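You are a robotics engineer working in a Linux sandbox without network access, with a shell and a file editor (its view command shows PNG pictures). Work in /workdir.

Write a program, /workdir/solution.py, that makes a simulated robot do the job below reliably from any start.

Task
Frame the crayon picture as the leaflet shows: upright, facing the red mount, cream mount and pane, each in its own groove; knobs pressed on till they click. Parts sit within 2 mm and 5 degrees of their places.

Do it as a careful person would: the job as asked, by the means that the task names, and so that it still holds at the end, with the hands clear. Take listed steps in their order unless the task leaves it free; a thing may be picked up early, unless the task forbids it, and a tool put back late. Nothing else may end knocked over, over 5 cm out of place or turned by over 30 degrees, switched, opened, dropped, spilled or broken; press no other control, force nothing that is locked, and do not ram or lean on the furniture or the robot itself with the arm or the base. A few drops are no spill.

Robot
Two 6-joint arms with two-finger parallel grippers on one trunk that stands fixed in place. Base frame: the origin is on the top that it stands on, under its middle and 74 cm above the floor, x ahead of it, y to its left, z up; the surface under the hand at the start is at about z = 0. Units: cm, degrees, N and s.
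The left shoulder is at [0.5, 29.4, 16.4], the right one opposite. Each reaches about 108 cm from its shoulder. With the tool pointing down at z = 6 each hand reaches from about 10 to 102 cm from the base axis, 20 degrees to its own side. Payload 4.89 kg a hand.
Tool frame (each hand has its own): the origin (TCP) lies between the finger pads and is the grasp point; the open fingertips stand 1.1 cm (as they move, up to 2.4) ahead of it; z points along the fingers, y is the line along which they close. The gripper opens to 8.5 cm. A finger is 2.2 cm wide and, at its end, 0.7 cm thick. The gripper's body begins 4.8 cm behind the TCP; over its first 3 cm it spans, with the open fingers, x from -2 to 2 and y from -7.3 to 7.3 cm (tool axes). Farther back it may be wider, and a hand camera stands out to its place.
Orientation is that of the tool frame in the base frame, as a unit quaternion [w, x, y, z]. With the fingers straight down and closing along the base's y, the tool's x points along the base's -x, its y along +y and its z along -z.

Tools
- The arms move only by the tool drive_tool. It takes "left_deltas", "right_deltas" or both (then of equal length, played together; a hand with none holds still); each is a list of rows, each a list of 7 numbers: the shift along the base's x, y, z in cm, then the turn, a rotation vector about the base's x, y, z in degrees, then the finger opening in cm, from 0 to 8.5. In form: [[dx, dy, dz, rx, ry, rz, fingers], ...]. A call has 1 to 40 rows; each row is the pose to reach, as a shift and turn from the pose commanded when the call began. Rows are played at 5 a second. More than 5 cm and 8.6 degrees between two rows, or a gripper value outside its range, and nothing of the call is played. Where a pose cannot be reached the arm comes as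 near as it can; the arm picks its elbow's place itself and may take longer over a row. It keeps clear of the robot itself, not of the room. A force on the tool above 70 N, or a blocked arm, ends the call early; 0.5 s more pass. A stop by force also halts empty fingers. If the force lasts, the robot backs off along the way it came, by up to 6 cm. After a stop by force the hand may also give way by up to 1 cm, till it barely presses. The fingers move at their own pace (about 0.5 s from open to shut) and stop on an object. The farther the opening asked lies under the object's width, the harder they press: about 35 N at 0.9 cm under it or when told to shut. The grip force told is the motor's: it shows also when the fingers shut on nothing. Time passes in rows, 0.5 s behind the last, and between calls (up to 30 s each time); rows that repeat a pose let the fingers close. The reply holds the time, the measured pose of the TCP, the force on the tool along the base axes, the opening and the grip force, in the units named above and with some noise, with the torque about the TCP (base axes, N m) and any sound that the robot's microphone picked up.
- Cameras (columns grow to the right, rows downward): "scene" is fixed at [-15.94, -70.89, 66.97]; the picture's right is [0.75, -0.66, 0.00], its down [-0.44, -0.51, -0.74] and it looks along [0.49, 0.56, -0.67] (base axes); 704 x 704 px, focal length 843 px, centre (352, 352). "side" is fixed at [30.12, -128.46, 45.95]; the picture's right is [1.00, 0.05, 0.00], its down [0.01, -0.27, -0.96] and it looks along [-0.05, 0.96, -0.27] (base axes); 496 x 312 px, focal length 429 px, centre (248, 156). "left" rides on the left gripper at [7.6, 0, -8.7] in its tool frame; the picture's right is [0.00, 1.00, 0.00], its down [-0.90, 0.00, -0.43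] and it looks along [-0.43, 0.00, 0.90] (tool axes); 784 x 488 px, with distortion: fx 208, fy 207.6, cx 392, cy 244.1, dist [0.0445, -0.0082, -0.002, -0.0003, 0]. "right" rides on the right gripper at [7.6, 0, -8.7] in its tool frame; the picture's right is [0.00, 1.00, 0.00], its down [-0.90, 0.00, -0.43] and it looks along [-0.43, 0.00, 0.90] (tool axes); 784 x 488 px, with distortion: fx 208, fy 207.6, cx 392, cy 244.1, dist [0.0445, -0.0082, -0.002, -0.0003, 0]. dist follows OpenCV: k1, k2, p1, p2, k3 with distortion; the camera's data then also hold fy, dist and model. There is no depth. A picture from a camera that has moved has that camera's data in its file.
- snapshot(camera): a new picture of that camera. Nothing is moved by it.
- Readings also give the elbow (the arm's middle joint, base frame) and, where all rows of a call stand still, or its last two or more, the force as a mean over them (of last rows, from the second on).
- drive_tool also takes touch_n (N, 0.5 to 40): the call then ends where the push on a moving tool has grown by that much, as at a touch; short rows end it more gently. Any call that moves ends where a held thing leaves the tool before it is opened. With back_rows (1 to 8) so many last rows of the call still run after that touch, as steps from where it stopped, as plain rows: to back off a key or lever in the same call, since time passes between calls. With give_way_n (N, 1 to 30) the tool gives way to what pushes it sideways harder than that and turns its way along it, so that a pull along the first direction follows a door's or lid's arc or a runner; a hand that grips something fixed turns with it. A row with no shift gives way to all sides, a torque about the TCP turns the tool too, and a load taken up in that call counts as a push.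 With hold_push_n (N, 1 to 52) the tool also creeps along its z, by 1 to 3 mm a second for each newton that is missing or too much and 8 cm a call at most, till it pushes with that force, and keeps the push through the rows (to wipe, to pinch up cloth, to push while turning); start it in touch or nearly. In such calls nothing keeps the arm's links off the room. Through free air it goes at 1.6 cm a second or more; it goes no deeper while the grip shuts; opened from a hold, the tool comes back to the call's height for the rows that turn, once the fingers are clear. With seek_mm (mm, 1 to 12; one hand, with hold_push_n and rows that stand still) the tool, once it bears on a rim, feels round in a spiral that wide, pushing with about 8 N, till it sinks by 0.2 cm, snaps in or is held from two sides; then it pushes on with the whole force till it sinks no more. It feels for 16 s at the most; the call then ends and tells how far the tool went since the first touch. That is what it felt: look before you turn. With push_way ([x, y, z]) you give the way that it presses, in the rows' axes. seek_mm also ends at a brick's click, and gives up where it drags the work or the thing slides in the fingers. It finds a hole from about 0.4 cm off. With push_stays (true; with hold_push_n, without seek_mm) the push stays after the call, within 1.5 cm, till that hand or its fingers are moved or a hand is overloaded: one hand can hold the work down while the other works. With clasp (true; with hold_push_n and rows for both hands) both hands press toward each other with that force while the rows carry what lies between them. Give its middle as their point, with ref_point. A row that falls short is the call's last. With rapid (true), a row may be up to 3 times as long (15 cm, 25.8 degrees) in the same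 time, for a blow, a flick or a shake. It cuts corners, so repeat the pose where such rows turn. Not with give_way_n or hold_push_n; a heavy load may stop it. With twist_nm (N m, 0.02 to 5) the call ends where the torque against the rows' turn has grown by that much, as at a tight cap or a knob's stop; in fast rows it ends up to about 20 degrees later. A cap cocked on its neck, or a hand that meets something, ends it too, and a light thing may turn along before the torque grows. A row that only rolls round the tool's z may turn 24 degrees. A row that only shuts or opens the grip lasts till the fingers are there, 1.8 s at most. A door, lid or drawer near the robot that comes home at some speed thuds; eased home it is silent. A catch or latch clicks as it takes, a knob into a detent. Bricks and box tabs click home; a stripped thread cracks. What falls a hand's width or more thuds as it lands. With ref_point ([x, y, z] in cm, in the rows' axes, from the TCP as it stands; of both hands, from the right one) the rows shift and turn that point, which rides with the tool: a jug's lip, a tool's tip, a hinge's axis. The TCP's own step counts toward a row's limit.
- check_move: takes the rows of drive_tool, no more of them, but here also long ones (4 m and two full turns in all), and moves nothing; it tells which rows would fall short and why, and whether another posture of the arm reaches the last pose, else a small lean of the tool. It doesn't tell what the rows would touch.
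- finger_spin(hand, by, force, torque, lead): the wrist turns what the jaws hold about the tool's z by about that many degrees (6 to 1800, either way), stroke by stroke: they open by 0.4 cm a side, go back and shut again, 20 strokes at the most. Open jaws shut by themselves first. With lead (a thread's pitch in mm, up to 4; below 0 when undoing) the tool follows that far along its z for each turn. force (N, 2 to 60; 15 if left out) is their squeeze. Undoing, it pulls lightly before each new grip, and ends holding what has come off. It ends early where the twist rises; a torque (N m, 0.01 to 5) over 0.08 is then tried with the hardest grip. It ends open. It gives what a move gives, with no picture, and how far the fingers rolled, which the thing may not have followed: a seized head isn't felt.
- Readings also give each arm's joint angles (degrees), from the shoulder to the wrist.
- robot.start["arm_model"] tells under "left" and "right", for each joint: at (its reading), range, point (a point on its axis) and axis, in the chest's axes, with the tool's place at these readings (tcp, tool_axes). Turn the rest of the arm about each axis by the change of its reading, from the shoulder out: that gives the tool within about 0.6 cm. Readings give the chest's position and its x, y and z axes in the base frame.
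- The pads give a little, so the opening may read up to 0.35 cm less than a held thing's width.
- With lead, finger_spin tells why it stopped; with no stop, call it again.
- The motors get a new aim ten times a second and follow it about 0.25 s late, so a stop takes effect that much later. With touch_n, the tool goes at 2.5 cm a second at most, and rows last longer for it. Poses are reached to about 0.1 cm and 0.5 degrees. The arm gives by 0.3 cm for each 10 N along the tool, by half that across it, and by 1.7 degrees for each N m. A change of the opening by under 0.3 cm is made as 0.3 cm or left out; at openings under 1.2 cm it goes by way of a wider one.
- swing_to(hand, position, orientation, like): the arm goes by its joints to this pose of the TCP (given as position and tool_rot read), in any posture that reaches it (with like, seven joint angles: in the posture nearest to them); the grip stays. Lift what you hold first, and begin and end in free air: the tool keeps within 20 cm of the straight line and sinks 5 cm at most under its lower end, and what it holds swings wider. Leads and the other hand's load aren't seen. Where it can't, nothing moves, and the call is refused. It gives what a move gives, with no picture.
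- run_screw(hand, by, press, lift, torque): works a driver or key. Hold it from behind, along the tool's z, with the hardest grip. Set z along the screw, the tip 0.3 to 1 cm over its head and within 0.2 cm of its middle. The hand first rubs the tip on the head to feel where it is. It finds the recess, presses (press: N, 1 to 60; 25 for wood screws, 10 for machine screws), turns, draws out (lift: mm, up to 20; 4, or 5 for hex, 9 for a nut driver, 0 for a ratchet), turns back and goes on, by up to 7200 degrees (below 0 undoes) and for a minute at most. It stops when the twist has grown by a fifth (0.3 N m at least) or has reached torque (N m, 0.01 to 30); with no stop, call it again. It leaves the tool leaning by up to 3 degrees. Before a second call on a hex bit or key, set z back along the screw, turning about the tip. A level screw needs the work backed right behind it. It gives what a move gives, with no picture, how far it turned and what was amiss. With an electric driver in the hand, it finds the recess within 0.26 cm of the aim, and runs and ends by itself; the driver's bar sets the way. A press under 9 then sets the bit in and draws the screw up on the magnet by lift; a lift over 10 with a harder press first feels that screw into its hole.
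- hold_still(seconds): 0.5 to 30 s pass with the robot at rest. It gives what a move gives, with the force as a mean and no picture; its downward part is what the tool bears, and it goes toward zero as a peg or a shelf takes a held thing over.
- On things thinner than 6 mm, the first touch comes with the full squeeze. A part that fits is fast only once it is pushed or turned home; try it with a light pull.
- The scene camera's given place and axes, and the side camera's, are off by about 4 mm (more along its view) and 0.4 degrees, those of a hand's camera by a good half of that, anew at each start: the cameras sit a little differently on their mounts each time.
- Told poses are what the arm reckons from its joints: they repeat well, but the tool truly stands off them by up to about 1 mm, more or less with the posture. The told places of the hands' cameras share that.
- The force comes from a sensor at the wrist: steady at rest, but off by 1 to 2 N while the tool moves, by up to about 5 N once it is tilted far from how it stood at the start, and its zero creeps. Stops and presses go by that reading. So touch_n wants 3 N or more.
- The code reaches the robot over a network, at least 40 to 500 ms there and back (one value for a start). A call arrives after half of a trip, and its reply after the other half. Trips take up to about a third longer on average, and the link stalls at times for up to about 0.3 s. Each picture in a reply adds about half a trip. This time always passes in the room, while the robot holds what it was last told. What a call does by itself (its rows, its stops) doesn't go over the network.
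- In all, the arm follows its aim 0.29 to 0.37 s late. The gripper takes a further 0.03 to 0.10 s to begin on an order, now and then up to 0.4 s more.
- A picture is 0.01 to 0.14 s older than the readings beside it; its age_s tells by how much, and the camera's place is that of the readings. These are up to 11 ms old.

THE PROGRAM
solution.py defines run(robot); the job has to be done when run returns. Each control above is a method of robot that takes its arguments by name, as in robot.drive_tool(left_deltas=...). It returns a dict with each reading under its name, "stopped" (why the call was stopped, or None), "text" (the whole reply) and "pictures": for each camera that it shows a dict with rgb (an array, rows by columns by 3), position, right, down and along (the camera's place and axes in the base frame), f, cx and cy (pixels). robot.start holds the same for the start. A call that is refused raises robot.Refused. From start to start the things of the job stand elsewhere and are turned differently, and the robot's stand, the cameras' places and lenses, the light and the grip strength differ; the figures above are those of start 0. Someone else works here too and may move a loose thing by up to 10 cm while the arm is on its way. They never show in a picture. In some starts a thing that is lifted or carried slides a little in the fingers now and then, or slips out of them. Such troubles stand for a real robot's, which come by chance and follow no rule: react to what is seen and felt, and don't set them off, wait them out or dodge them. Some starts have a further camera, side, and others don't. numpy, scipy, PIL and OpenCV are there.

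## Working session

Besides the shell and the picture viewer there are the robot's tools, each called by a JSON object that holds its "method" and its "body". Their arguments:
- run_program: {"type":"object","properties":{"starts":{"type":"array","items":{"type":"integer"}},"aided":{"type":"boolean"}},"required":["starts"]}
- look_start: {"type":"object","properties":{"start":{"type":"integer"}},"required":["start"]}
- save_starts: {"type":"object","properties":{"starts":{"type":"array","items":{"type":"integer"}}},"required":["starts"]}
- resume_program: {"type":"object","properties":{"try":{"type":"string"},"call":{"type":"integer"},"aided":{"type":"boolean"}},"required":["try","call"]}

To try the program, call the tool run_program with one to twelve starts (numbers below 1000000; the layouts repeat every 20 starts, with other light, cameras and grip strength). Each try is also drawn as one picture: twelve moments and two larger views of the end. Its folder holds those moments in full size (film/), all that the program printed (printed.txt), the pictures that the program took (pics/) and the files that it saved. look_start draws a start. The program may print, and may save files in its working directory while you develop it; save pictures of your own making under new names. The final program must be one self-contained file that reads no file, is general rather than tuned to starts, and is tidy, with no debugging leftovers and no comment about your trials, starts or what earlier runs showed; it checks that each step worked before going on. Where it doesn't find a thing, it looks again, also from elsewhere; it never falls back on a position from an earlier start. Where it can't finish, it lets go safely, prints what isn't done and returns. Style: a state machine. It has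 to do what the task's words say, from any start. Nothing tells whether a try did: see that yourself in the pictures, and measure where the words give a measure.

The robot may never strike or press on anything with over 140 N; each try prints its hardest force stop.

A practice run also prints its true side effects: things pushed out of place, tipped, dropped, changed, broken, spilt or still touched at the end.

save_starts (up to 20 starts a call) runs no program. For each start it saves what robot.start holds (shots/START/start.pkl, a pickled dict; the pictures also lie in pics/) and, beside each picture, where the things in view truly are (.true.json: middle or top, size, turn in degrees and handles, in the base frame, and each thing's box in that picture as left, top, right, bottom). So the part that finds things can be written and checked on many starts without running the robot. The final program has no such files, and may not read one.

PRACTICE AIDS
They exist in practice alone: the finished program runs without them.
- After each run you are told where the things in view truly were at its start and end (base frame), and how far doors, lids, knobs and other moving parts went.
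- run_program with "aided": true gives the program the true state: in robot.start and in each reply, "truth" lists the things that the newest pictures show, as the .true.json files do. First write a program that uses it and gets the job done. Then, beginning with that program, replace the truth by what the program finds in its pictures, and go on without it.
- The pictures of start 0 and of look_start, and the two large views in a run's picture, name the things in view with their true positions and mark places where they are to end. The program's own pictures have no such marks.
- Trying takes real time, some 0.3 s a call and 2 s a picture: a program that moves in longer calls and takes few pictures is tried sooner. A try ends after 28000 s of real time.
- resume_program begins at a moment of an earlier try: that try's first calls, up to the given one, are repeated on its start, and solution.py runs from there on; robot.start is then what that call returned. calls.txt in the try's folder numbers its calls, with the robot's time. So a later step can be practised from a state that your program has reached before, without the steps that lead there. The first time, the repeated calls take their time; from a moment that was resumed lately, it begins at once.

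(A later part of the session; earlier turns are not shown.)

```bash
cd /workdir; cat src/a_base.py src/b_shapes.py src/c_vision.py
```

```text
import itertools
import re
from dataclasses import dataclass
from enum import Enum

import cv2
import numpy as np
from scipy import ndimage
from scipy.spatial.transform import Rotation

HANDS = ("left", "right")
OTHER = {"left": "right", "right": "left"}
SIDE = {"left": 1, "right": -1}
UP = np.array([0.0, 0.0, 1.0])


class Trouble(Exception):
    """A step did not work; the state machine decides what to try next."""


# --------------------------------------------------------------------------
# Rigid transforms (4 x 4, cm and degrees)
# --------------------------------------------------------------------------

def rigid(position=(0, 0, 0), rotation=None):
    pose = np.eye(4)
    pose[:3, 3] = position
    if rotation is not None:
        pose[:3, :3] = rotation
    return pose


def shift(x=0.0, y=0.0, z=0.0):
    return rigid((x, y, z))


def turn(x=0.0, y=0.0, z=0.0):
    """A turn by the rotation vector (x, y, z)."""
    return rigid(rotation=cv2.Rodrigues(np.radians([x, y, z]))[0])


def nudge(step):
    """The transform of a six-vector: a shift, then a rotation vector."""
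    return shift(*step[:3]) @ turn(*step[3:])


def nudges(steps):
    """The transforms of many six-vectors."""
    poses = np.tile(np.eye(4), (len(steps), 1, 1))
    poses[:, :3, 3], poses[:, :3, :3] = steps[:, :3], Rotation.from_rotvec(steps[:, 3:], degrees=True).as_matrix()
    return poses


def about(pivot, move):
    """A move that is given in the axes of a pivot."""
    return pivot @ move @ inverse(pivot)


def rotvec(rotation):
    return Rotation.from_matrix(rotation).as_rotvec(degrees=True)


def gap(first, second):
    """The six-vector that leads from one pose to another, in the first one's axes."""
    between = inverse(first) @ second
    return np.r_[between[:3, 3], rotvec(between[:3, :3])]


def within(first, second, distance, angle):
    off = gap(first, second)
    return np.linalg.norm(off[:3]) < distance and np.linalg.norm(off[3:]) < angle


def inverse(pose):
    return rigid(-pose[:3, :3].T @ pose[:3, 3], pose[:3, :3].T)


def carry(pose, points):
    return np.asarray(points, float) @ pose[:3, :3].T + pose[:3, 3]


def yaw_of(pose):
    return np.degrees(np.arctan2(pose[1, 0], pose[0, 0]))


def tilt_of(pose):
    return np.degrees(np.arccos(np.clip(pose[2, 2], -1, 1)))


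def wrap(angle):
    return (angle + 180) % 360 - 180


def flat(x, y, z, yaw):
    """An upright pose."""
    return shift(x, y, z) @ turn(z=yaw)


def hand_pose(position, yaw, lean=0.0):
    """Fingers down, the camera on the side opposite to yaw, the wrist leaning toward yaw."""
    return rigid(position) @ turn(z=yaw) @ turn(y=180 + lean)


def box(x, y, z):
    """A box as its lowest and its highest corner; a single number is a half width."""
    spans = [(-s, s) if np.isscalar(s) else sorted(s) for s in (x, y, z)]
    return np.array(spans, float).T


# --------------------------------------------------------------------------
# The kit's shapes
# --------------------------------------------------------------------------

class Shape:
    """What a thing looks like.

    lines: straight edges; details: edges on the +x face, which blur together when seen from aside;
    clouds: convex bodies, of which only the outline counts;
    solids: boxes that hide what lies behind; bulk: boxes to keep clear of;
    marks: pairs of a cue (a colour or an edge) and the points that show it;
    sketch: the few long edges by which it is known from afar.
    """

    def __init__(self, lines=(), clouds=(), solids=(), bulk=None, marks=(), details=(), sketch=()):
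        self.lines, self.details, self.sketch = (np.array(edges, float).reshape(-1, 2, 3)
                                                 for edges in (lines, details, sketch))
        self.clouds, self.solids, self.marks = list(clouds), list(solids), list(marks)
        self.bulk = self.solids if bulk is None else bulk
        if self.bulk:
            self.corners = np.vstack([grid(*part.T) for part in self.bulk])
            self.centre = shift(*self.bulk[0].mean(0))

    def edges(self, eye):
        """All edges as seen from eye."""
        result = [self.lines] + [self.details] * bool(eye[0] > 1 + 0.7 * abs(eye[1]))
        for cloud in self.clouds:
            ahead = cloud.mean(0) - eye
            across = np.linalg.svd(ahead[None])[2][1:]
            rays = cloud - eye
            image = 1e3 * (rays @ across.T) / np.maximum(rays @ ahead, 1e-3)[:, None] * np.linalg.norm(ahead)
            result.append(loop(cloud[cv2.convexHull(image.astype(np.float32), returnPoints=False)[:, 0]]))
        return np.concatenate(result)

    def spheres(self):
        """Spheres that fill the bulk."""
        result = []
        for low, high in self.bulk:
            radius = np.clip((high - low).min() / 2, 0.3, 1.2)
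            inset = np.minimum(0.7 * radius, (high - low) / 2)
            counts = np.ceil((high - low - 2 * inset) / 2.2).astype(int) + 1
            points = grid(*[np.linspace(a, b, n) for a, b, n in zip(low + inset, high - inset, counts)])
            result.append(np.c_[points, np.full(len(points), radius)])
        return np.vstack(result)


def grid(xs, ys, zs):
    return np.array(list(itertools.product(*map(np.atleast_1d, (xs, ys, zs)))), float)


def loop(corners):
    corners = np.array(corners, float)
    return np.stack([corners, np.roll(corners, -1, axis=0)], axis=1)


def ring(x, radius, z, count=14):
    angles = np.arange(count) * 2 * np.pi / count
    return np.c_[x + radius * np.cos(angles), radius * np.sin(angles), np.full(count, z)]


def lathe(x, profile):
    return np.vstack([ring(x, radius, z, 20) for radius, z in profile])


def rectangle(x, y, z, middle=0.0):
    return loop([(middle - x, -y, z), (middle + x, -y, z), (middle + x, y, z), (middle - x, y, z)])


def box_edges(x, y, height):
    bottom, top = rectangle(x, y, 0), rectangle(x, y, height)
    return np.concatenate([bottom, top, np.stack([bottom[:, 0], top[:, 0]], axis=1)])


def outline_marks(x, y, z):
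    return [("edge x", grid((-x, x), np.linspace(-0.8, 0.8, 7) * y, z)),
            ("edge y", grid(np.linspace(-0.85, 0.85, 9) * x, (-y, y), z))]


BOARD_TOP, RACK_FLOOR = 1.8, 0.6
FOOT_TOP, SOCKET_X, SOCKET_DEPTH = 2.6, 9.0, 1.4
POST_TOP, PEG_TOP, PEG_X = 13.8, 16.4, -0.3
GROOVES, GROOVE_END = (-1.05, -0.35, 0.35, 1.05), 2.65
SHEET_HALF, SHEET_TOP = 8.52, 12.08
RAIL_TOP, RAIL_HOLE_X = 1.4, 9.3
KNOB_TOP = 1.7


def board_shape():
    return Shape(box_edges(12.5, 15, BOARD_TOP), solids=[box(12.5, 15, (0, BOARD_TOP))],
                 marks=[("wood", grid((-11, -4, 3, 11), (-13.5, -12, -2, 12, 13.5), BOARD_TOP))]
                 + outline_marks(12.5, 15, BOARD_TOP))


def foot_shape():
    sockets = [rectangle(1.05, 1.85, FOOT_TOP, x) for x in (-SOCKET_X, SOCKET_X)]
    return Shape(np.concatenate([box_edges(12.5, 5.5, FOOT_TOP)[4:]] + sockets),
                 solids=[box(12.5, 5.5, (0, FOOT_TOP))],
                 marks=[("grey", grid(np.linspace(-11, 11, 7), (-4, 4), FOOT_TOP)),
                        ("edge x", grid((-10.05, -7.95, 7.95, 10.05), (-0.9, 0.9), FOOT_TOP))]
                 + outline_marks(12.5, 5.5, FOOT_TOP))


def post_shape():
    """Upright on its origin, the grooves facing +x."""
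    body = np.delete(box_edges(1, 1.8, POST_TOP), 5, axis=0)
    grooves = [[(1, y + side, 2.5), (1, y + side, POST_TOP - 0.6)] for y in GROOVES for side in (-0.135, 0.135)]
    funnels = [[(0.25, -1.3, POST_TOP), (0.25, 1.3, POST_TOP)]]
    peg = lathe(PEG_X, [(0.4, POST_TOP), (0.4, PEG_TOP - 0.1), (0.3, PEG_TOP)])
    solids = [box(1, 1.8, (0, POST_TOP)), box((PEG_X - 0.26, PEG_X + 0.26), 0.26, (POST_TOP, PEG_TOP - 0.1))]
    return Shape(np.concatenate([body, funnels]), [peg], solids, details=grooves, sketch=box_edges(1, 1.8, POST_TOP),
                 marks=[("walnut", grid(0, (-1, 1), z)) for z in (2.5, 7.5, 13)])


def sheet_shape(window=None, clear=False):
    """Upright on its origin; the picture's drawing faces +y."""
    slab = box(SHEET_HALF, 0.09, (0, SHEET_TOP))
    outline = loop([(-SHEET_HALF, 0, 0), (SHEET_HALF, 0, 0), (SHEET_HALF, 0, SHEET_TOP), (-SHEET_HALF, 0, SHEET_TOP)])
    lines, solids = outline[:0], [] if clear else [slab]
    if window:
        x, bar = SHEET_HALF - window[0], window[1]
        lines = loop([(-x, 0, bar), (x, 0, bar), (x, 0, SHEET_TOP - bar), (-x, 0, SHEET_TOP - bar)])
        solids = [box((s * (x + 0.1), s * SHEET_HALF), 0.09, (0, SHEET_TOP)) for s in (-1, 1)]
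        solids += [box(SHEET_HALF, 0.09, z) for z in ((0, bar - 0.1), (SHEET_TOP - bar + 0.1, SHEET_TOP))]
    return Shape(lines, [grid(*slab.T)], solids, [slab], sketch=np.concatenate([outline, lines]))


def rail_shape():
    holes = [loop(ring(x, 0.46, z, 10)) for x in (-RAIL_HOLE_X, RAIL_HOLE_X) for z in (0, RAIL_TOP)]
    body = box_edges(10.6, 1.8, RAIL_TOP)
    return Shape(np.concatenate([body] + holes), solids=[box(10.6, 1.8, (0, RAIL_TOP))], sketch=body,
                 marks=[("walnut", grid(np.linspace(-8, 8, 5), (-0.9, 0.9), RAIL_TOP / 2))])


def knob_shape():
    body = lathe(0, [(1.02, 0), (1.09, 0.3), (1.09, 1.1), (0.89, 1.55), (0.5, KNOB_TOP)])
    return Shape(loop(ring(0, 0.44, 0, 8)), [body], [box(0.7, 0.7, (0, 1.4))], [box(1.1, 1.1, (0, KNOB_TOP))],
                 marks=[("brass", ring(0, 0.7, 0.9, 10)), ("not brass", ring(0, 2.2, 0.9, 10))])


def leaflet_shape():
    """The front edge along y through the origin, the page leaning back toward +x."""
    page = np.array([(0, -21, 0.1), (0, 21, 0.1), (14, 21, 26.5), (14, -21, 26.5)])
    steps = [box((x, 20), 21.3, (0, (x + 2) * 26.5 / 14)) for x in np.arange(0, 14, 2.0)]
    margin = np.array([(0.53 * z, y, z) for z in (1.5, 6) for y in (-20.2, -1, 20.2)])
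    return Shape(loop(page), bulk=steps,
                 marks=[("white", margin), ("grey", grid(-1.2, (-15, -5, 5, 15), 0)),
                        ("not white", grid(1.5, (-23, 23), 1.5)), ("edge x", grid(0, np.linspace(-19, 19, 9), 0))])


def slot_shape():
    return Shape([[(-SHEET_HALF, 0, BOARD_TOP - RACK_FLOOR), (SHEET_HALF, 0, BOARD_TOP - RACK_FLOOR)]])


SHAPES = {"foot": foot_shape(), "board": board_shape(), "leaflet": leaflet_shape(), "post": post_shape(),
          "picture": sheet_shape(), "red mount": sheet_shape((2.05, 1.52)), "cream mount": sheet_shape((1.45, 0.92)),
          "pane": sheet_shape(clear=True), "rail": rail_shape(), "knob": knob_shape(), "slot": slot_shape()}
SHEETS = ("picture", "red mount", "cream mount", "pane")
ORDER = ("post", "post") + SHEETS + ("rail", "knob", "knob")

# The places that the two boards have for their parts.
CRADLES = (("post", flat(-1, 6, RACK_FLOOR, 0)), ("post", flat(6.5, 6, RACK_FLOOR, 0)), ("rail", flat(-8, 0, 2.6, 90)),
           ("knob", flat(-1, -6, BOARD_TOP, 0)), ("knob", flat(6.5, -6, BOARD_TOP, 0)))
SLOTS = tuple(shift(0, y, RACK_FLOOR) for y in (-10.5, -4.3, 1.9, 8.1))


# --------------------------------------------------------------------------
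# Pictures, and fitting shapes to their edges
# --------------------------------------------------------------------------

CAMERA_MOUNT = shift(7.6, 0, -8.75) @ turn(y=-25.5) @ turn(z=90)
PROFILE_STEP = 0.5
UNIT_STEPS = [nudge(1e-3 * row) for row in np.eye(6)]


def fingertip(opening):
    """How far the fingertips stand ahead of the TCP."""
    return 5.715 * np.sqrt(1 - (opening / 11.43 - 0.103) ** 2) - 3.285


def gripper_boxes(opening):
    """What the gripper hides, in the tool frame."""
    half, tip = opening / 2, fingertip(opening)
    boxes = [box(3.9, 4.5, (-16, -6.8)), box(2.0, 4.5, (-8, -4.8))]
    for side in (-1, 1):
        boxes += [box(1.15, (side * half, side * (half + 0.8)), (tip - 4, tip + 0.03)),
                  box(1.15, (side * (half + 0.7), side * (half + 1.6)), (tip - 4, tip - 0.3)),
                  box(2.0, (side * half, side * (half + 3.4)), (-8, tip - 3.5)),
                  box(2.0, (side * half, side * 7.4), (-8, tip - 5.5))]
    return boxes


class Unknown:
    """A pose that pictures can correct; sigma tells how far it may be from its guess."""

    def __init__(self, pose, sigma=(0,) * 6):
        self.pose, self.pivot = pose, np.eye(4)
        self.expect(sigma)

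    def expect(self, sigma):
        self.guess, self.sigma = self.pose.copy(), np.array(sigma, float)

    def stepped(self, step):
        return self.pose @ about(self.pivot, step)

    def strayed(self):
        return gap(self.guess @ self.pivot, self.pose @ self.pivot)


class Thing(Unknown):
    """A shape whose pose is given in the room, on its parent thing, or in a hand's tool frame."""

    def __init__(self, name, pose, parent=None):
        super().__init__(pose)
        self.name, self.shape, self.parent = name, SHAPES[name], parent

    def world(self, tools=None):
        if self.parent in HANDS:
            return tools[self.parent] @ self.pose
        return self.pose if self.parent is None else self.parent.world() @ self.pose


class View:
    """One picture of a hand camera, with both hands as they stood."""

    def __init__(self, picture, hand, tools, openings, mount):
        self.hand, self.tools, self.openings, self.mount = hand, tools, openings, mount
        self.offset = Unknown(np.eye(4))
        self.focal = np.array([picture["f"], picture.get("fy", picture["f"])])
        self.centre = np.array([picture["cx"], picture["cy"]]) - 0.5
        self.dist = picture.get("dist", np.zeros(5))
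        self.rgb = np.asarray(picture["rgb"], np.float32)
        smooth = cv2.GaussianBlur(self.rgb, (0, 0), 0.6)
        self.tone = 12 * np.sqrt(smooth + 20)
        grain = self.tone - cv2.GaussianBlur(self.tone, (0, 0), 1.5)
        self.faint = 0.5 + 1.2 * float(np.median(np.abs(grain)))
        self.colours = None

    def tool(self, hand):
        return self.tools[hand] @ self.offset.pose if hand == self.hand else self.tools[hand]

    def camera(self):
        return self.tool(self.hand) @ self.mount.pose

    def seen(self, thing):
        """The thing's pose in the camera's axes."""
        return inverse(self.camera()) @ thing.world({hand: self.tool(hand) for hand in HANDS})

    def pixels(self, points):
        """Pixels of points given in the camera's axes; far outside for what is out of view."""
        depth = np.maximum(points[..., 2], 1e-6)
        x, y = points[..., 0] / depth, points[..., 1] / depth
        ahead = x * x + y * y < 4.5
        x, y = np.where(ahead, x, 0), np.where(ahead, y, 0)
        r2 = x * x + y * y
        k1, k2, p1, p2, k3 = self.dist
        radial = 1 + r2 * (k1 + r2 * (k2 + r2 * k3))
        u = x * radial + 2 * p1 * x * y + p2 * (r2 + 2 * x * x)
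        v = y * radial + 2 * p2 * x * y + p1 * (r2 + 2 * y * y)
        return np.where(ahead[..., None], np.stack([u, v], -1) * self.focal + self.centre, -1e3)

    def inside(self, pixels, margin=4):
        size = np.array(self.rgb.shape[1::-1])
        return np.all((pixels > margin) & (pixels < size - 1 - margin), axis=-1)

    def depth(self, rays, things):
        """How many of its own lengths each ray (camera axes) runs till it meets a gripper or a thing."""
        to_camera = inverse(self.camera())
        solids = [(to_camera @ self.tool(h), gripper_boxes(self.openings[h]), 0.05) for h in HANDS]
        solids += [(self.seen(thing), thing.shape.solids, 0.04) for thing in things]
        return np.min([first_hit(rays, *solid) for solid in solids], axis=0)

    def hidden(self, points, things, own=None):
        """Which points (camera axes) lie behind a gripper, one of the things or their own thing."""
        blocked = self.depth(points, things) < 1 - 0.3 / np.linalg.norm(points, axis=-1)
        return blocked | (first_hit(points, self.seen(own), own.shape.solids, -0.03) < 1) if own else blocked


def first_hit(rays, pose, boxes, grow):
    eye, runs = inverse(pose)[:3, 3], pose[:3, :3].T @ rays.reshape(-1, 3).T
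    reciprocal = 1 / np.where(np.abs(runs) < 1e-9, 1e-9, runs)
    nearest = np.full(runs.shape[1], 1e3)
    for low, high in boxes:
        a, b = (low - grow - eye)[:, None] * reciprocal, (high + grow - eye)[:, None] * reciprocal
        enter, leave = np.minimum(a, b).max(0), np.maximum(a, b).min(0)
        nearest = np.where((enter < leave) & (enter > 0), np.minimum(enter, nearest), nearest)
    return nearest.reshape(rays.shape[:-1])


def sample(image, pixels):
    """Bilinear values of an image at an array of pixels."""
    count = pixels[..., 0].size
    padded = np.zeros((-(-count // 1024) * 1024, 2), np.float32)
    padded[:count] = pixels.reshape(-1, 2)
    values = cv2.remap(image, padded.reshape(-1, 1024, 2), None, cv2.INTER_LINEAR,
                       borderMode=cv2.BORDER_REPLICATE)
    return values.reshape((-1,) + image.shape[2:])[:count].reshape(pixels.shape[:-1] + image.shape[2:])


class Trace:
    """The visible edges of one thing in one view, and the contrast found across them."""

    def __init__(self, view, thing, things, reach):
        self.view, self.thing = view, thing
        pose = view.seen(thing)
        edges = thing.shape.edges(inverse(pose)[:3, 3])
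        spans = np.linalg.norm(edges[:, 1] - edges[:, 0], axis=1)
        ranges = np.linalg.norm(carry(pose, edges.mean(1)), axis=1)
        counts = np.clip(np.round(spans / ranges * view.focal[0] / 7), 1, 30).astype(int)
        self.edge = np.repeat(np.arange(len(edges)), counts)
        along = np.concatenate([(np.arange(n) + 0.5) / n for n in counts])
        start, run = edges[self.edge, 0], (edges[:, 1] - edges[:, 0])[self.edge]
        points = start + run * along[:, None]
        half = 0.4 * run / counts[self.edge, None]
        ends = np.stack([carry(pose, points - half), carry(pose, points + half)])
        tips = view.pixels(ends)
        tangent = tips[1] - tips[0]
        length = np.linalg.norm(tangent, axis=1)
        keep = view.inside(tips).all(0) & (length > 1.0)
        keep &= ~view.hidden(ends, [t for t in things if t is not thing], thing).any(0)
        self.points, self.edge, tangent = points[keep], self.edge[keep], tangent[keep]
        self.normal = tangent[:, ::-1] * (1, -1) / length[keep, None]
        self.origin = self.project()
        self.weight = np.minimum(length[keep] / 5, 1) / self.crowding(length[keep]) ** 2
        self.offsets = np.arange(-reach, reach + 0.01, PROFILE_STEP)
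        self.profile = self.contrast(tangent) if keep.any() else np.zeros((0, len(self.offsets)))

    def crowding(self, lengths):
        """For each sample, about how many edges run too close beside it to be told apart."""
        between = self.origin[None] - self.origin[:, None]
        across = np.abs(np.einsum("ijk,ik->ij", between, self.normal))
        beside = (np.linalg.norm(between, axis=-1) < np.hypot(across, 0.63 * lengths[None])) & (self.edge[None] != self.edge[:, None])
        return 1 + np.sum(beside * (np.abs(self.normal @ self.normal.T) > 0.9) * np.clip(3.2 - across, 0, 1), axis=1)

    def contrast(self, tangent):
        offsets = np.r_[self.offsets[0] - PROFILE_STEP, self.offsets, self.offsets[-1] + PROFILE_STEP]
        strip = (self.origin[:, None, None] + offsets[None, :, None, None] * self.normal[:, None, None]
                 + np.linspace(-0.5, 0.5, 5)[None, None, :, None] * tangent[:, None, None])
        tones = sample(self.view.tone, strip).mean(2)
        return np.linalg.norm(tones[:, 2:] - tones[:, :-2], axis=-1) / np.sqrt(3)

    def project(self):
        return self.view.pixels(carry(self.view.seen(self.thing), self.points))

    def moved(self):
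        """How far each sample has gone across its edge since the picture was read."""
        return np.sum((self.project() - self.origin) * self.normal, axis=1)

    def slopes(self, unknowns):
        """Pixels across each edge for a unit step in each of the unknowns' six ways."""
        base, result = self.moved(), np.zeros((len(self.points), 6 * len(unknowns)))
        for index, unknown in enumerate(unknowns):
            if unknown in (self.thing, self.thing.parent, self.view.offset, self.view.mount):
                pose = unknown.pose
                for way in np.flatnonzero(unknown.sigma):
                    unknown.pose = unknown.stepped(UNIT_STEPS[way])
                    result[:, 6 * index + way] = (self.moved() - base) * 1e3
                    unknown.pose = pose
        return result

    def peaks(self):
        """Places across each edge where the contrast peaks, and how clear each peak is."""
        left, middle, right = self.profile[:, :-2], self.profile[:, 1:-1], self.profile[:, 2:]
        is_peak = (middle > left) & (middle >= right)
        bend = np.minimum(left - 2 * middle + right, -1e-6)
        places = self.offsets[1:-1] + PROFILE_STEP * np.clip(0.5 * (left - right) / bend, -1, 1)
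        rival = 0.25 * ndimage.maximum_filter1d(middle, 13, axis=1)
        clear = middle ** 2 / (middle ** 2 + (1.5 * self.view.faint) ** 2 + rival ** 2)
        return places, np.where(is_peak, clear, 0)

    def match(self, width):
        """Each sample's distance to the best peak within about width pixels, and its worth."""
        places, clear = self.peaks()
        apart = places - self.moved()[:, None]
        worth = clear / (1 + (apart / width) ** 2) ** 2
        best = worth.argmax(1)[:, None]
        return np.take_along_axis(apart, best, 1)[:, 0], np.take_along_axis(worth, best, 1)[:, 0]

    def support(self):
        """The share of the visible edges that the picture shows where the shape has them."""
        if self.weight.sum() < 4:
            return 0.0
        return float(np.average(self.match(2.0)[1], weights=self.weight))


def search(thing, views, things, spread):
    """Move a thing to where its edges meet the most contrast, within spread (six half ranges)."""
    ways = np.flatnonzero(spread)
    spread, kept = np.array(spread, float)[ways], thing.sigma
    thing.sigma = np.isin(np.arange(6), ways).astype(float)
    traces = [Trace(view, thing, things, 24) for view in views]
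    slopes = np.vstack([t.slopes([thing])[:, ways] for t in traces])
    thing.sigma = kept
    if len(slopes) < 4:
        return
    weight = np.concatenate([t.weight for t in traces])
    ridges = np.vstack([np.pad(t.peaks()[1], ((0, 0), (1, 1))) for t in traces])
    rows, middle = np.arange(len(slopes)), ridges.shape[1] // 2
    chance = np.random.default_rng(0)
    starts = np.vstack([np.zeros(len(ways)), chance.uniform(-1, 1, (2500, len(ways)))])
    for blur, scatter in ((2.0, 0.2), (1.3, 0.07), (0.8, 0.025), (0.8, 0)):
        kernel = np.exp(-0.5 * (np.arange(-12, 13) * PROFILE_STEP / blur) ** 2)
        padded = np.pad(ridges, ((0, 0), (12, 12)))
        field = np.max([k * padded[:, i:i + ridges.shape[1]] for i, k in enumerate(kernel)], axis=0)
        columns = np.round((starts * spread) @ slopes.T / PROFILE_STEP).astype(int) + middle
        scores = field[rows, np.clip(columns, 0, 2 * middle)] @ weight / weight.sum()
        best = starts[np.argsort(0.01 * (starts ** 2).sum(1) - scores)[:25]]
        starts = np.vstack([best, np.repeat(best, 50, 0) + chance.normal(0, scatter, (1250, len(ways)))])
    step = np.zeros(6)
    step[ways] = best[0] * spread
    thing.pose = thing.stepped(nudge(step))


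def refine(fitted, views, things, widths=(2.0, 1.2, 0.8)):
    """Least-squares fit of all free poses to the edges; returns each fitted thing's support."""
    unknowns = list(fitted) + [v.offset for v in views] + list({id(v.mount): v.mount for v in views}.values())
    unknowns = [u for u in unknowns if u.sigma.any()]
    sigma = np.concatenate([u.sigma for u in unknowns] + [np.zeros(0)])
    free = sigma > 0
    for width in widths:
        traces = [Trace(view, thing, things, 6) for view in views for thing in fitted]
        traces = [t for t in traces if len(t.points)]
        if not traces or not free.any():
            break
        slopes = np.vstack([t.slopes(unknowns) for t in traces])[:, free]
        for _ in range(4):
            apart, worth = map(np.concatenate, zip(*[t.match(width) for t in traces]))
            weight = worth * np.concatenate([t.weight for t in traces]) / 0.7 ** 2
            off = np.concatenate([u.strayed() for u in unknowns])[free]
            normal = slopes.T @ (slopes * weight[:, None]) + np.diag(sigma[free] ** -2)
            step = np.zeros(len(sigma))
            step[free] = np.linalg.solve(normal, slopes.T @ (weight * apart) - off / sigma[free] ** 2)
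            for unknown, own_step in zip(unknowns, step.reshape(-1, 6)):
                unknown.pose = unknown.stepped(nudge(own_step))
    return [support(thing, [t for t in traces if t.thing is thing]) for thing in fitted]


def support(thing, traces):
    amounts = [t.weight.sum() for t in traces]
    return float(np.average([t.support() for t in traces], weights=amounts)) if sum(amounts) > 0 else 0.0
```

```bash
cd /workdir; cat src/d_find.py src/d_hunt.py src/e_arm.py
```

```text
# --------------------------------------------------------------------------
# Finding things anywhere on the table
# --------------------------------------------------------------------------

CELL = 0.3
TABLE_X, TABLE_Y = np.arange(2, 70, CELL), np.arange(-78, 72, CELL)


def ramp(value, zero, one):
    return np.clip((value - zero) / (one - zero), 0, 1)


def colours(view):
    """How much each pixel has of each of the kit's colours, with the table taken as grey."""
    if view.colours is None:
        tones = np.log(cv2.GaussianBlur(view.rgb, (0, 0), 0.8) + 4)
        upper = tones[:len(tones) // 2:3, ::3].reshape(-1, 3)
        upper = upper[upper.mean(1) > np.log(50)]
        vivid = np.ptp(upper, axis=1)
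        tones = tones - np.median(upper[vivid <= np.percentile(vivid, 25)], axis=0)
        red, yellow, light = tones[..., 0] - tones[..., 1], tones[..., 1] - tones[..., 2], tones.mean(2)
        dull = np.maximum(np.abs(red), np.abs(yellow))
        found = {
            "wood": ramp(yellow, 0.1, 0.2) * ramp(red - 0.75 * yellow, 0.05, 0) * ramp(light, -0.6, -0.3),
            "walnut": ramp(red, 0.08, 0.18) * ramp(red - 0.68 * yellow, -0.03, 0.04) * ramp(red, 0.85, 0.7),
            "brass": ramp(yellow, 0.38, 0.55) * ramp(red - 0.45 * yellow, 0.06, -0.02) * ramp(light, -1.2, -0.8),
            "red": ramp(red, 0.5, 0.8),
            "grey": ramp(dull, 0.16, 0.08) * ramp(light, 0.4, 0.2),
            "white": ramp(dull, 0.22, 0.14) * ramp(light, 0.1, 0.35),
            "sky": ramp(red + yellow, -0.02, -0.12),
        }
        found.update({"not " + name: 1 - found[name] for name in ("brass", "white")})
        view.colours = {name: value.astype(np.float32) for name, value in found.items()}
    return view.colours


def colour_share(colour, thing, points, views, things):
    """The mean of a colour over those of a thing's points that the views show, or None."""
    values = []
    for view in views:
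        seen = carry(view.seen(thing), points)
        pixels = view.pixels(seen)
        clear = view.inside(pixels) & ~view.hidden(seen, [t for t in things if t is not thing])
        values += list(sample(colours(view)[colour], pixels)[clear])
    return float(np.mean(values)) if values else None


def looks_right(thing, views, things):
    """How well the thing's colours are shown where it is thought to be, from 0 to 1."""
    shares = [colour_share(cue, thing, points, views, things)
              for cue, points in thing.shape.marks if not cue.startswith("edge")]
    return min((share for share in shares if share is not None), default=1.0)


class TopView:
    """Pictures laid out on level planes over the table, to slide shapes over."""

    def __init__(self, views):
        self.views, self.planes, self.maps = views, {}, {}

    def plane(self, height):
        if height not in self.planes:
            x, y = np.meshgrid(TABLE_X, TABLE_Y, indexing="ij")
            layers = []
            for view in self.views:
                points = carry(inverse(view.camera()), np.stack([x, y, np.full_like(x, height)], -1))
                pixels = view.pixels(points)
                clear = np.kron(~view.hidden(points[::3, ::3], []), np.ones((3, 3), bool))[:len(x), :x.shape[1]]
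                clear = ndimage.binary_erosion(clear & view.inside(pixels), iterations=2)
                layers.append((view, pixels, clear.astype(np.float32)))
            self.planes[height] = layers
        return self.planes[height]

    def fuse(self, height, layers):
        weights = [clear for _, _, clear in self.plane(height)]
        return (sum(w * layer for w, layer in zip(weights, layers)) + 0.003) / (sum(weights) + 0.01)

    def colour(self, name, height):
        if (name, height) not in self.maps:
            layers = [sample(colours(view)[name], pixels) for view, pixels, _ in self.plane(height)]
            self.maps[name, height] = self.fuse(height, layers)
        return self.maps[name, height]

    def edge(self, direction, height):
        """How clearly an edge runs across the direction (degrees) at or next to each cell."""
        if ("edge", height) not in self.maps:
            tensors = []
            for view, pixels, _ in self.plane(height):
                dx, dy = np.gradient(sample(view.tone, pixels) / view.faint, axis=(0, 1))
                tensors.append([cv2.blur(t.mean(2), (2, 2)) for t in (dx * dx - dy * dy, 2 * dx * dy)])
            self.maps["edge", height] = tensors
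        c, s = float(np.cos(np.radians(2 * direction))), float(np.sin(np.radians(2 * direction)))
        energies = [np.maximum(c * a + s * b, 0) for a, b in self.maps["edge", height]]
        return self.fuse(height, [cv2.dilate(e / (e + 6), np.ones((3, 3), np.uint8)) for e in energies])

    def candidates(self, shape, rest, yaws, count=4):
        """The likeliest poses of a shape that lies as rest says, turned by one of the yaws."""
        best = np.zeros((len(TABLE_X), len(TABLE_Y)), np.float32)
        best_yaw, border = np.zeros_like(best), 90
        for yaw in yaws:
            pose, score = turn(z=yaw) @ rest, 1.0
            for cue, points in shape.marks:
                points, total = carry(pose, points), 0.0
                for height in set(np.round(points[:, 2], 1)):
                    if cue.startswith("edge"):
                        axis = pose[:3, "xy".index(cue[-1])]
                        field = self.edge(np.degrees(np.arctan2(axis[1], axis[0])), height)
                    else:
                        field = self.colour(cue, height)
                    field = np.pad(field, border)
                    level = points[np.round(points[:, 2], 1) == height]
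                    for i, j in np.round(level[:, :2] / CELL).astype(int) + border:
                        total = total + field[i:i + best.shape[0], j:j + best.shape[1]]
                score = score * total / len(points)
            best_yaw[score > best] = yaw
            best = np.maximum(best, score)
        best = best ** (1 / len(shape.marks))
        result = []
        for _ in range(count):
            i, j = np.unravel_index(cv2.blur(best, (2, 2)).argmax(), best.shape)
            if best[i, j] > 0.25:
                result.append(flat(TABLE_X[i], TABLE_Y[j], 0, best_yaw[i, j]) @ rest)
            best[max(i - 9, 0):i + 10, max(j - 9, 0):j + 10] = 0
        return result


# --------------------------------------------------------------------------
# Finding a part that lies any way up
# --------------------------------------------------------------------------

DIRECTIONS, UNSEEN = 8, 0.3
FACES = np.array([turn(), turn(x=180), turn(x=90), turn(x=-90), turn(y=90), turn(y=-90)])


class Evidence:
    """The edges of a picture that the known things do not account for, sorted by their direction."""

    def __init__(self, view, known):
        self.view, self.fields = view, {}
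        height, width = view.tone.shape[:2]
        pixels = np.stack(np.meshgrid(np.arange(0, width, 2.0), np.arange(0, height, 2.0)), -1)
        lens = np.array([[view.focal[0], 0, view.centre[0]], [0, view.focal[1], view.centre[1]], [0, 0, 1]])
        rays = cv2.undistortPoints(pixels.reshape(-1, 1, 2), lens, np.array(view.dist, float))
        rays = np.c_[rays[:, 0], np.ones(len(rays))].reshape(*pixels.shape[:2], 3)
        depth = view.depth(rays, known)
        for leaflet in (thing for thing in known if thing.name == "leaflet"):
            depth[first_hit(rays, view.seen(leaflet), leaflet.shape.bulk, 0) < depth] = 0
        self.depth = depth.repeat(2, 0).repeat(2, 1)[:height, :width].astype(np.float32)

        fresh = np.ones((height, width), np.uint8)
        for thing in known:
            trace = Trace(view, thing, known, 1)
            along = 7 * trace.normal[:, ::-1] * (1, -1)
            strokes = np.round(np.stack([trace.origin - along, trace.origin + along], 1)).astype(np.int32)
            cv2.polylines(fresh, strokes, False, 0, 4)

        dy, dx = np.gradient((view.tone - cv2.GaussianBlur(view.tone, (0, 0), 2.5)) / view.faint, axis=(0, 1))
        x, y = np.meshgrid(*[np.arange(-7, 8)] * 2)
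        energies = []
        for angle in np.arange(DIRECTIONS) * np.pi / DIRECTIONS:
            c, s = float(np.cos(angle)), float(np.sin(angle))
            line = np.exp(-0.5 * (((c * x + s * y) / 3) ** 2 + ((c * y - s * x) / 0.6) ** 2)).astype(np.float32)
            energies.append(np.square(cv2.filter2D(c * dy - s * dx, -1, line / line.sum())).mean(2))
        strongest = np.max(energies, 0)
        rival = 0.15 * cv2.dilate(strongest, np.ones((7, 7), np.uint8)) + 0.25
        clutter = 8 * cv2.GaussianBlur(np.median(energies, 0), (0, 0), 6)
        self.ridges = [fresh * energy / (strongest + rival + clutter) for energy in energies]

    def field(self, blur):
        """The ridges, each widened to about blur pixels."""
        if blur not in self.fields:
            disc = cv2.getStructuringElement(cv2.MORPH_ELLIPSE, (2 * round(blur) + 1,) * 2)
            self.fields[blur] = np.array([cv2.GaussianBlur(cv2.dilate(ridge, disc), (0, 0), 0.3 + blur / 2)
                                          for ridge in self.ridges])
        return self.fields[blur]

    def spots(self, pixels, depths):
        """Rows and columns of the pixels, and whether what lies there is in sight."""
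        sighted = self.view.inside(pixels)
        columns, rows = np.moveaxis(np.where(sighted[..., None], pixels + 0.5, 0).astype(np.int32), -1, 0)
        return rows, columns, sighted & (depths < self.depth[rows, columns] + 0.6)

    def rate(self, shape, poses, blur):
        """For each pose a row: how well the picture shows the shape's edges and colours there."""
        poses = (inverse(self.view.camera()) @ poses).astype(np.float32)

        def project(points):
            seen = np.einsum("nij,kj->nki", poses[:, :3, :3], points.astype(np.float32), optimize=True)
            seen += poses[:, None, :3, 3]
            return self.view.pixels(seen), seen[..., 2]

        cues = []
        if len(shape.sketch):
            lengths = np.linalg.norm(shape.sketch[:, 1] - shape.sketch[:, 0], axis=1)
            pieces = [np.linspace(*edge, int(length // 3.5) + 2) for edge, length in zip(shape.sketch, lengths)]
            starts, ends = (np.vstack([piece[span] for piece in pieces]) for span in (np.s_[:-1], np.s_[1:]))
            middles = (starts + ends) / 2
            (pixels, depths), (ahead, _) = project(middles), project(0.9 * middles + 0.1 * ends)
            run = ahead - pixels
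            bins = np.round(np.arctan2(run[..., 1], run[..., 0]) * DIRECTIONS / np.pi).astype(np.int32) % DIRECTIONS
            rows, columns, sighted = self.spots(pixels, depths)
            eyes = -np.einsum("nji,nj->ni", poses[:, :3, :3], poses[:, :3, 3])
            outward = np.isclose(middles, shape.bulk[0][1]) * 1.0 - np.isclose(middles, shape.bulk[0][0])
            facing = np.any(outward * (eyes[:, None] - middles) > 0, axis=-1) | (np.abs(outward).sum(1) < 2)
            values = np.where(sighted, self.field(blur)[bins, rows, columns], UNSEEN)
            cues.append(np.sum(values * facing, 1) / np.maximum(facing.sum(1), 1))
        for colour, points in shape.marks:
            rows, columns, sighted = self.spots(*project(points))
            cues.append(np.where(sighted, colours(self.view)[colour][rows, columns], UNSEEN).mean(1))
        return np.transpose(cues)


def resting_poses(shape, near, count):
    """Poses by chance in which a shape might have come to rest, most of them near a place."""
    chance = np.random.default_rng(3)
    heights = np.ptp(shape.corners @ FACES[:, 2, :3].T, axis=0)
    likely = 1 / (heights + 3)
    tilts = chance.normal(0, 1, (count, 3)) * (1, 1, 0) * chance.choice((0, 8, 25), (count, 1))
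    yaws = chance.uniform(0, 360, (count, 1)) * UP
    poses = nudges(np.c_[0 * yaws, yaws]) @ nudges(np.c_[0 * tilts, tilts])
    poses = poses @ FACES[chance.choice(len(FACES), count, p=likely / likely.sum())]
    poses[:, :2, 3] = near[:2] + chance.normal(0, 1, (count, 2)) * chance.choice((5, 10, 25), (count, 1))
    poses = poses @ inverse(shape.centre)
    floors = chance.choice((0, 0, RACK_FLOOR, BOARD_TOP, BOARD_TOP, FOOT_TOP), count)
    poses[:, 2, 3] = floors - (poses[:, 2, :3] @ shape.corners.T).min(1)
    return poses


def hunt(shape, evidence, poses, pivot, ways, count):
    """Let the best of many guessed poses climb by random steps about the pivot; returns the best few."""
    chance = np.random.default_rng(4)

    def rate(guesses, blur):
        lots = np.array_split(guesses, len(guesses) // 8000 + 1)
        return np.concatenate([np.mean([seen.rate(shape, lot, blur) for seen in evidence], 0).prod(1) for lot in lots])

    scores = rate(poses, 6)
    for keep, blur, stride in ((600, 6, 1), (400, 6, 1), (250, 4, 0.8), (150, 4, 0.6), (100, 2, 0.4), (70, 2, 0.3),
                               (50, 1, 0.2), (50, 1, 0.1)):
        poses = poses[np.argsort(-scores)[:keep]]
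        steps = chance.normal(0, stride, (len(poses), 50, 6)) * ways * (chance.random((len(poses), 50, 6)) < 0.6)
        steps[:, 0] = 0
        tries = poses.repeat(50, 0) @ about(pivot, nudges(steps.reshape(-1, 6)))
        rates = rate(tries, blur).reshape(-1, 50)
        poses, scores = tries[50 * np.arange(len(poses)) + rates.argmax(1)], rates.max(1)
    best = []
    for pose in poses[np.argsort(-scores)]:
        if all(np.linalg.norm(gap(pose @ shape.centre, other @ shape.centre)[:3]) > 0.8 for other in best):
            best.append(pose)
    return best[:count]


# --------------------------------------------------------------------------
# The arms' bulk, to keep them off the room, each other and themselves
# --------------------------------------------------------------------------

UPPER_ARM, FOREARM, WRIST_OFFSET, WRIST_LINK, WRIST_TO_TCP = 42.5, 39.2, 13.4, 10.0, 24.2


def beads(start, end, radius, count):
    """Spheres (x, y, z, radius) strung from start to end."""
    return np.c_[np.linspace(start, end, count), np.full(count, radius)]


def hand_spheres(opening):
    """The gripper and its camera in the tool frame, without the finger pads."""
    half, tip = opening / 2, fingertip(opening)
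    spheres = [beads((0, 0, -8.6), (0, 0, -17), 4.4, 4), [(8.0, 0, -10.3, 3.0), (5.0, 0, -12.5, 2.0)]]
    for side in (-1, 1):
        spheres += [beads((0, side * (half + 1.1), tip - 4.6), (0, side * 5.0, -6.5), 2.0, 3)]
    return np.vstack(spheres)


def pad_spheres(opening):
    half, tip, sides = opening / 2, fingertip(opening), np.array([-1, 1])
    layers = [(grid((-1.1, 1.1), np.r_[sides * half, sides * (half + 0.7)], tip), 0),
              (grid((-0.75, 0, 0.75), sides * (half + 0.35), tip - np.linspace(0.35, 3.4, 6)), 0.35),
              (grid((-0.5, 0.5), sides * (half + 0.9), tip - 2.7), 0.6)]
    return np.vstack([np.c_[points, np.full(len(points), radius)] for points, radius in layers])


def place_spheres(pose, spheres):
    return np.c_[carry(pose, spheres[:, :3]), spheres[:, 3]]


def sphere_gap(first, second):
    distance = np.linalg.norm(first[:, None, :3] - second[None, :, :3], axis=-1)
    return float((distance - first[:, None, 3] - second[None, :, 3]).min())


def box_gap(spheres, pose, boxes):
    boxes = np.array(boxes)
    local = carry(inverse(pose), spheres[:, :3])[:, None]
    beyond = np.maximum(boxes[None, :, 0] - local, local - boxes[None, :, 1])
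    distance = np.linalg.norm(np.maximum(beyond, 0), axis=-1) + np.minimum(beyond.max(-1), 0)
    return float((distance - spheres[:, None, 3]).min())


class Posture:
    """Where an arm's links are, elbow up, when its tool has a given pose."""

    def __init__(self, shoulder, tool, opening):
        side, axis = np.sign(shoulder[1]), tool[:3, 2]
        wrist = tool[:3, 3] - WRIST_TO_TCP * axis
        out = (wrist - shoulder)[:2]
        span = np.linalg.norm(out)
        heading = np.arctan2(out[1], out[0]) + side * np.arcsin(min(WRIST_OFFSET / span, 1))
        ahead = np.array([np.cos(heading), np.sin(heading), 0])
        inward = side * np.array([ahead[1], -ahead[0], 0])
        link = side * np.cross(inward, axis)
        square = np.linalg.norm(link)
        link /= max(square, 1e-6)
        knuckle = wrist - WRIST_LINK * link
        far, high = (knuckle - shoulder) @ ahead, knuckle[2] - shoulder[2]
        stretch = np.hypot(far, high)
        bend = (UPPER_ARM ** 2 + stretch ** 2 - FOREARM ** 2) / (2 * UPPER_ARM * stretch)
        rise = np.arctan2(high, far) + np.arccos(np.clip(bend, -1, 1))
        elbow = shoulder + UPPER_ARM * (np.cos(rise) * ahead + np.sin(rise) * UP)

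        self.heading = side * np.degrees(heading)
        self.roll = np.degrees(np.arctan2(link @ tool[:3, 1], -link @ tool[:3, 0]))
        self.reached = (span > WRIST_OFFSET + 3 and 16 < stretch < UPPER_ARM + FOREARM - 2
                        and square > 0.35 and abs(self.roll) < 172 and np.degrees(rise) < 175)
        self.root = np.vstack([beads(shoulder - 14 * UP, shoulder + 1 * UP, 6.8, 4),
                               beads(shoulder + 4 * inward, shoulder + 15.8 * inward, 6.2, 4),
                               beads(shoulder + 13.8 * inward, elbow + 13.8 * inward, 5.2, 12)])
        self.middle = np.vstack([beads(elbow + 2 * inward, elbow + 15 * inward, 6.0, 4),
                                 beads(elbow + 0.7 * inward, knuckle - 12.7 * inward, 4.3, 12),
                                 beads(knuckle - 14 * inward, knuckle, 4.3, 5)])
        self.end = np.vstack([beads(knuckle - link, wrist + link, 4.3, 4),
                              beads(wrist - 2 * axis, wrist + 6 * axis, 4.3, 3),
                              place_spheres(tool, hand_spheres(opening))])
        self.pads = place_spheres(tool, pad_spheres(opening))
        self.spheres = np.vstack([self.root, self.middle, self.end])

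    def own_gap(self):
        return min(sphere_gap(np.vstack([self.end, self.pads]), self.root),
                   sphere_gap(self.end[7:], self.middle[:16]))
```

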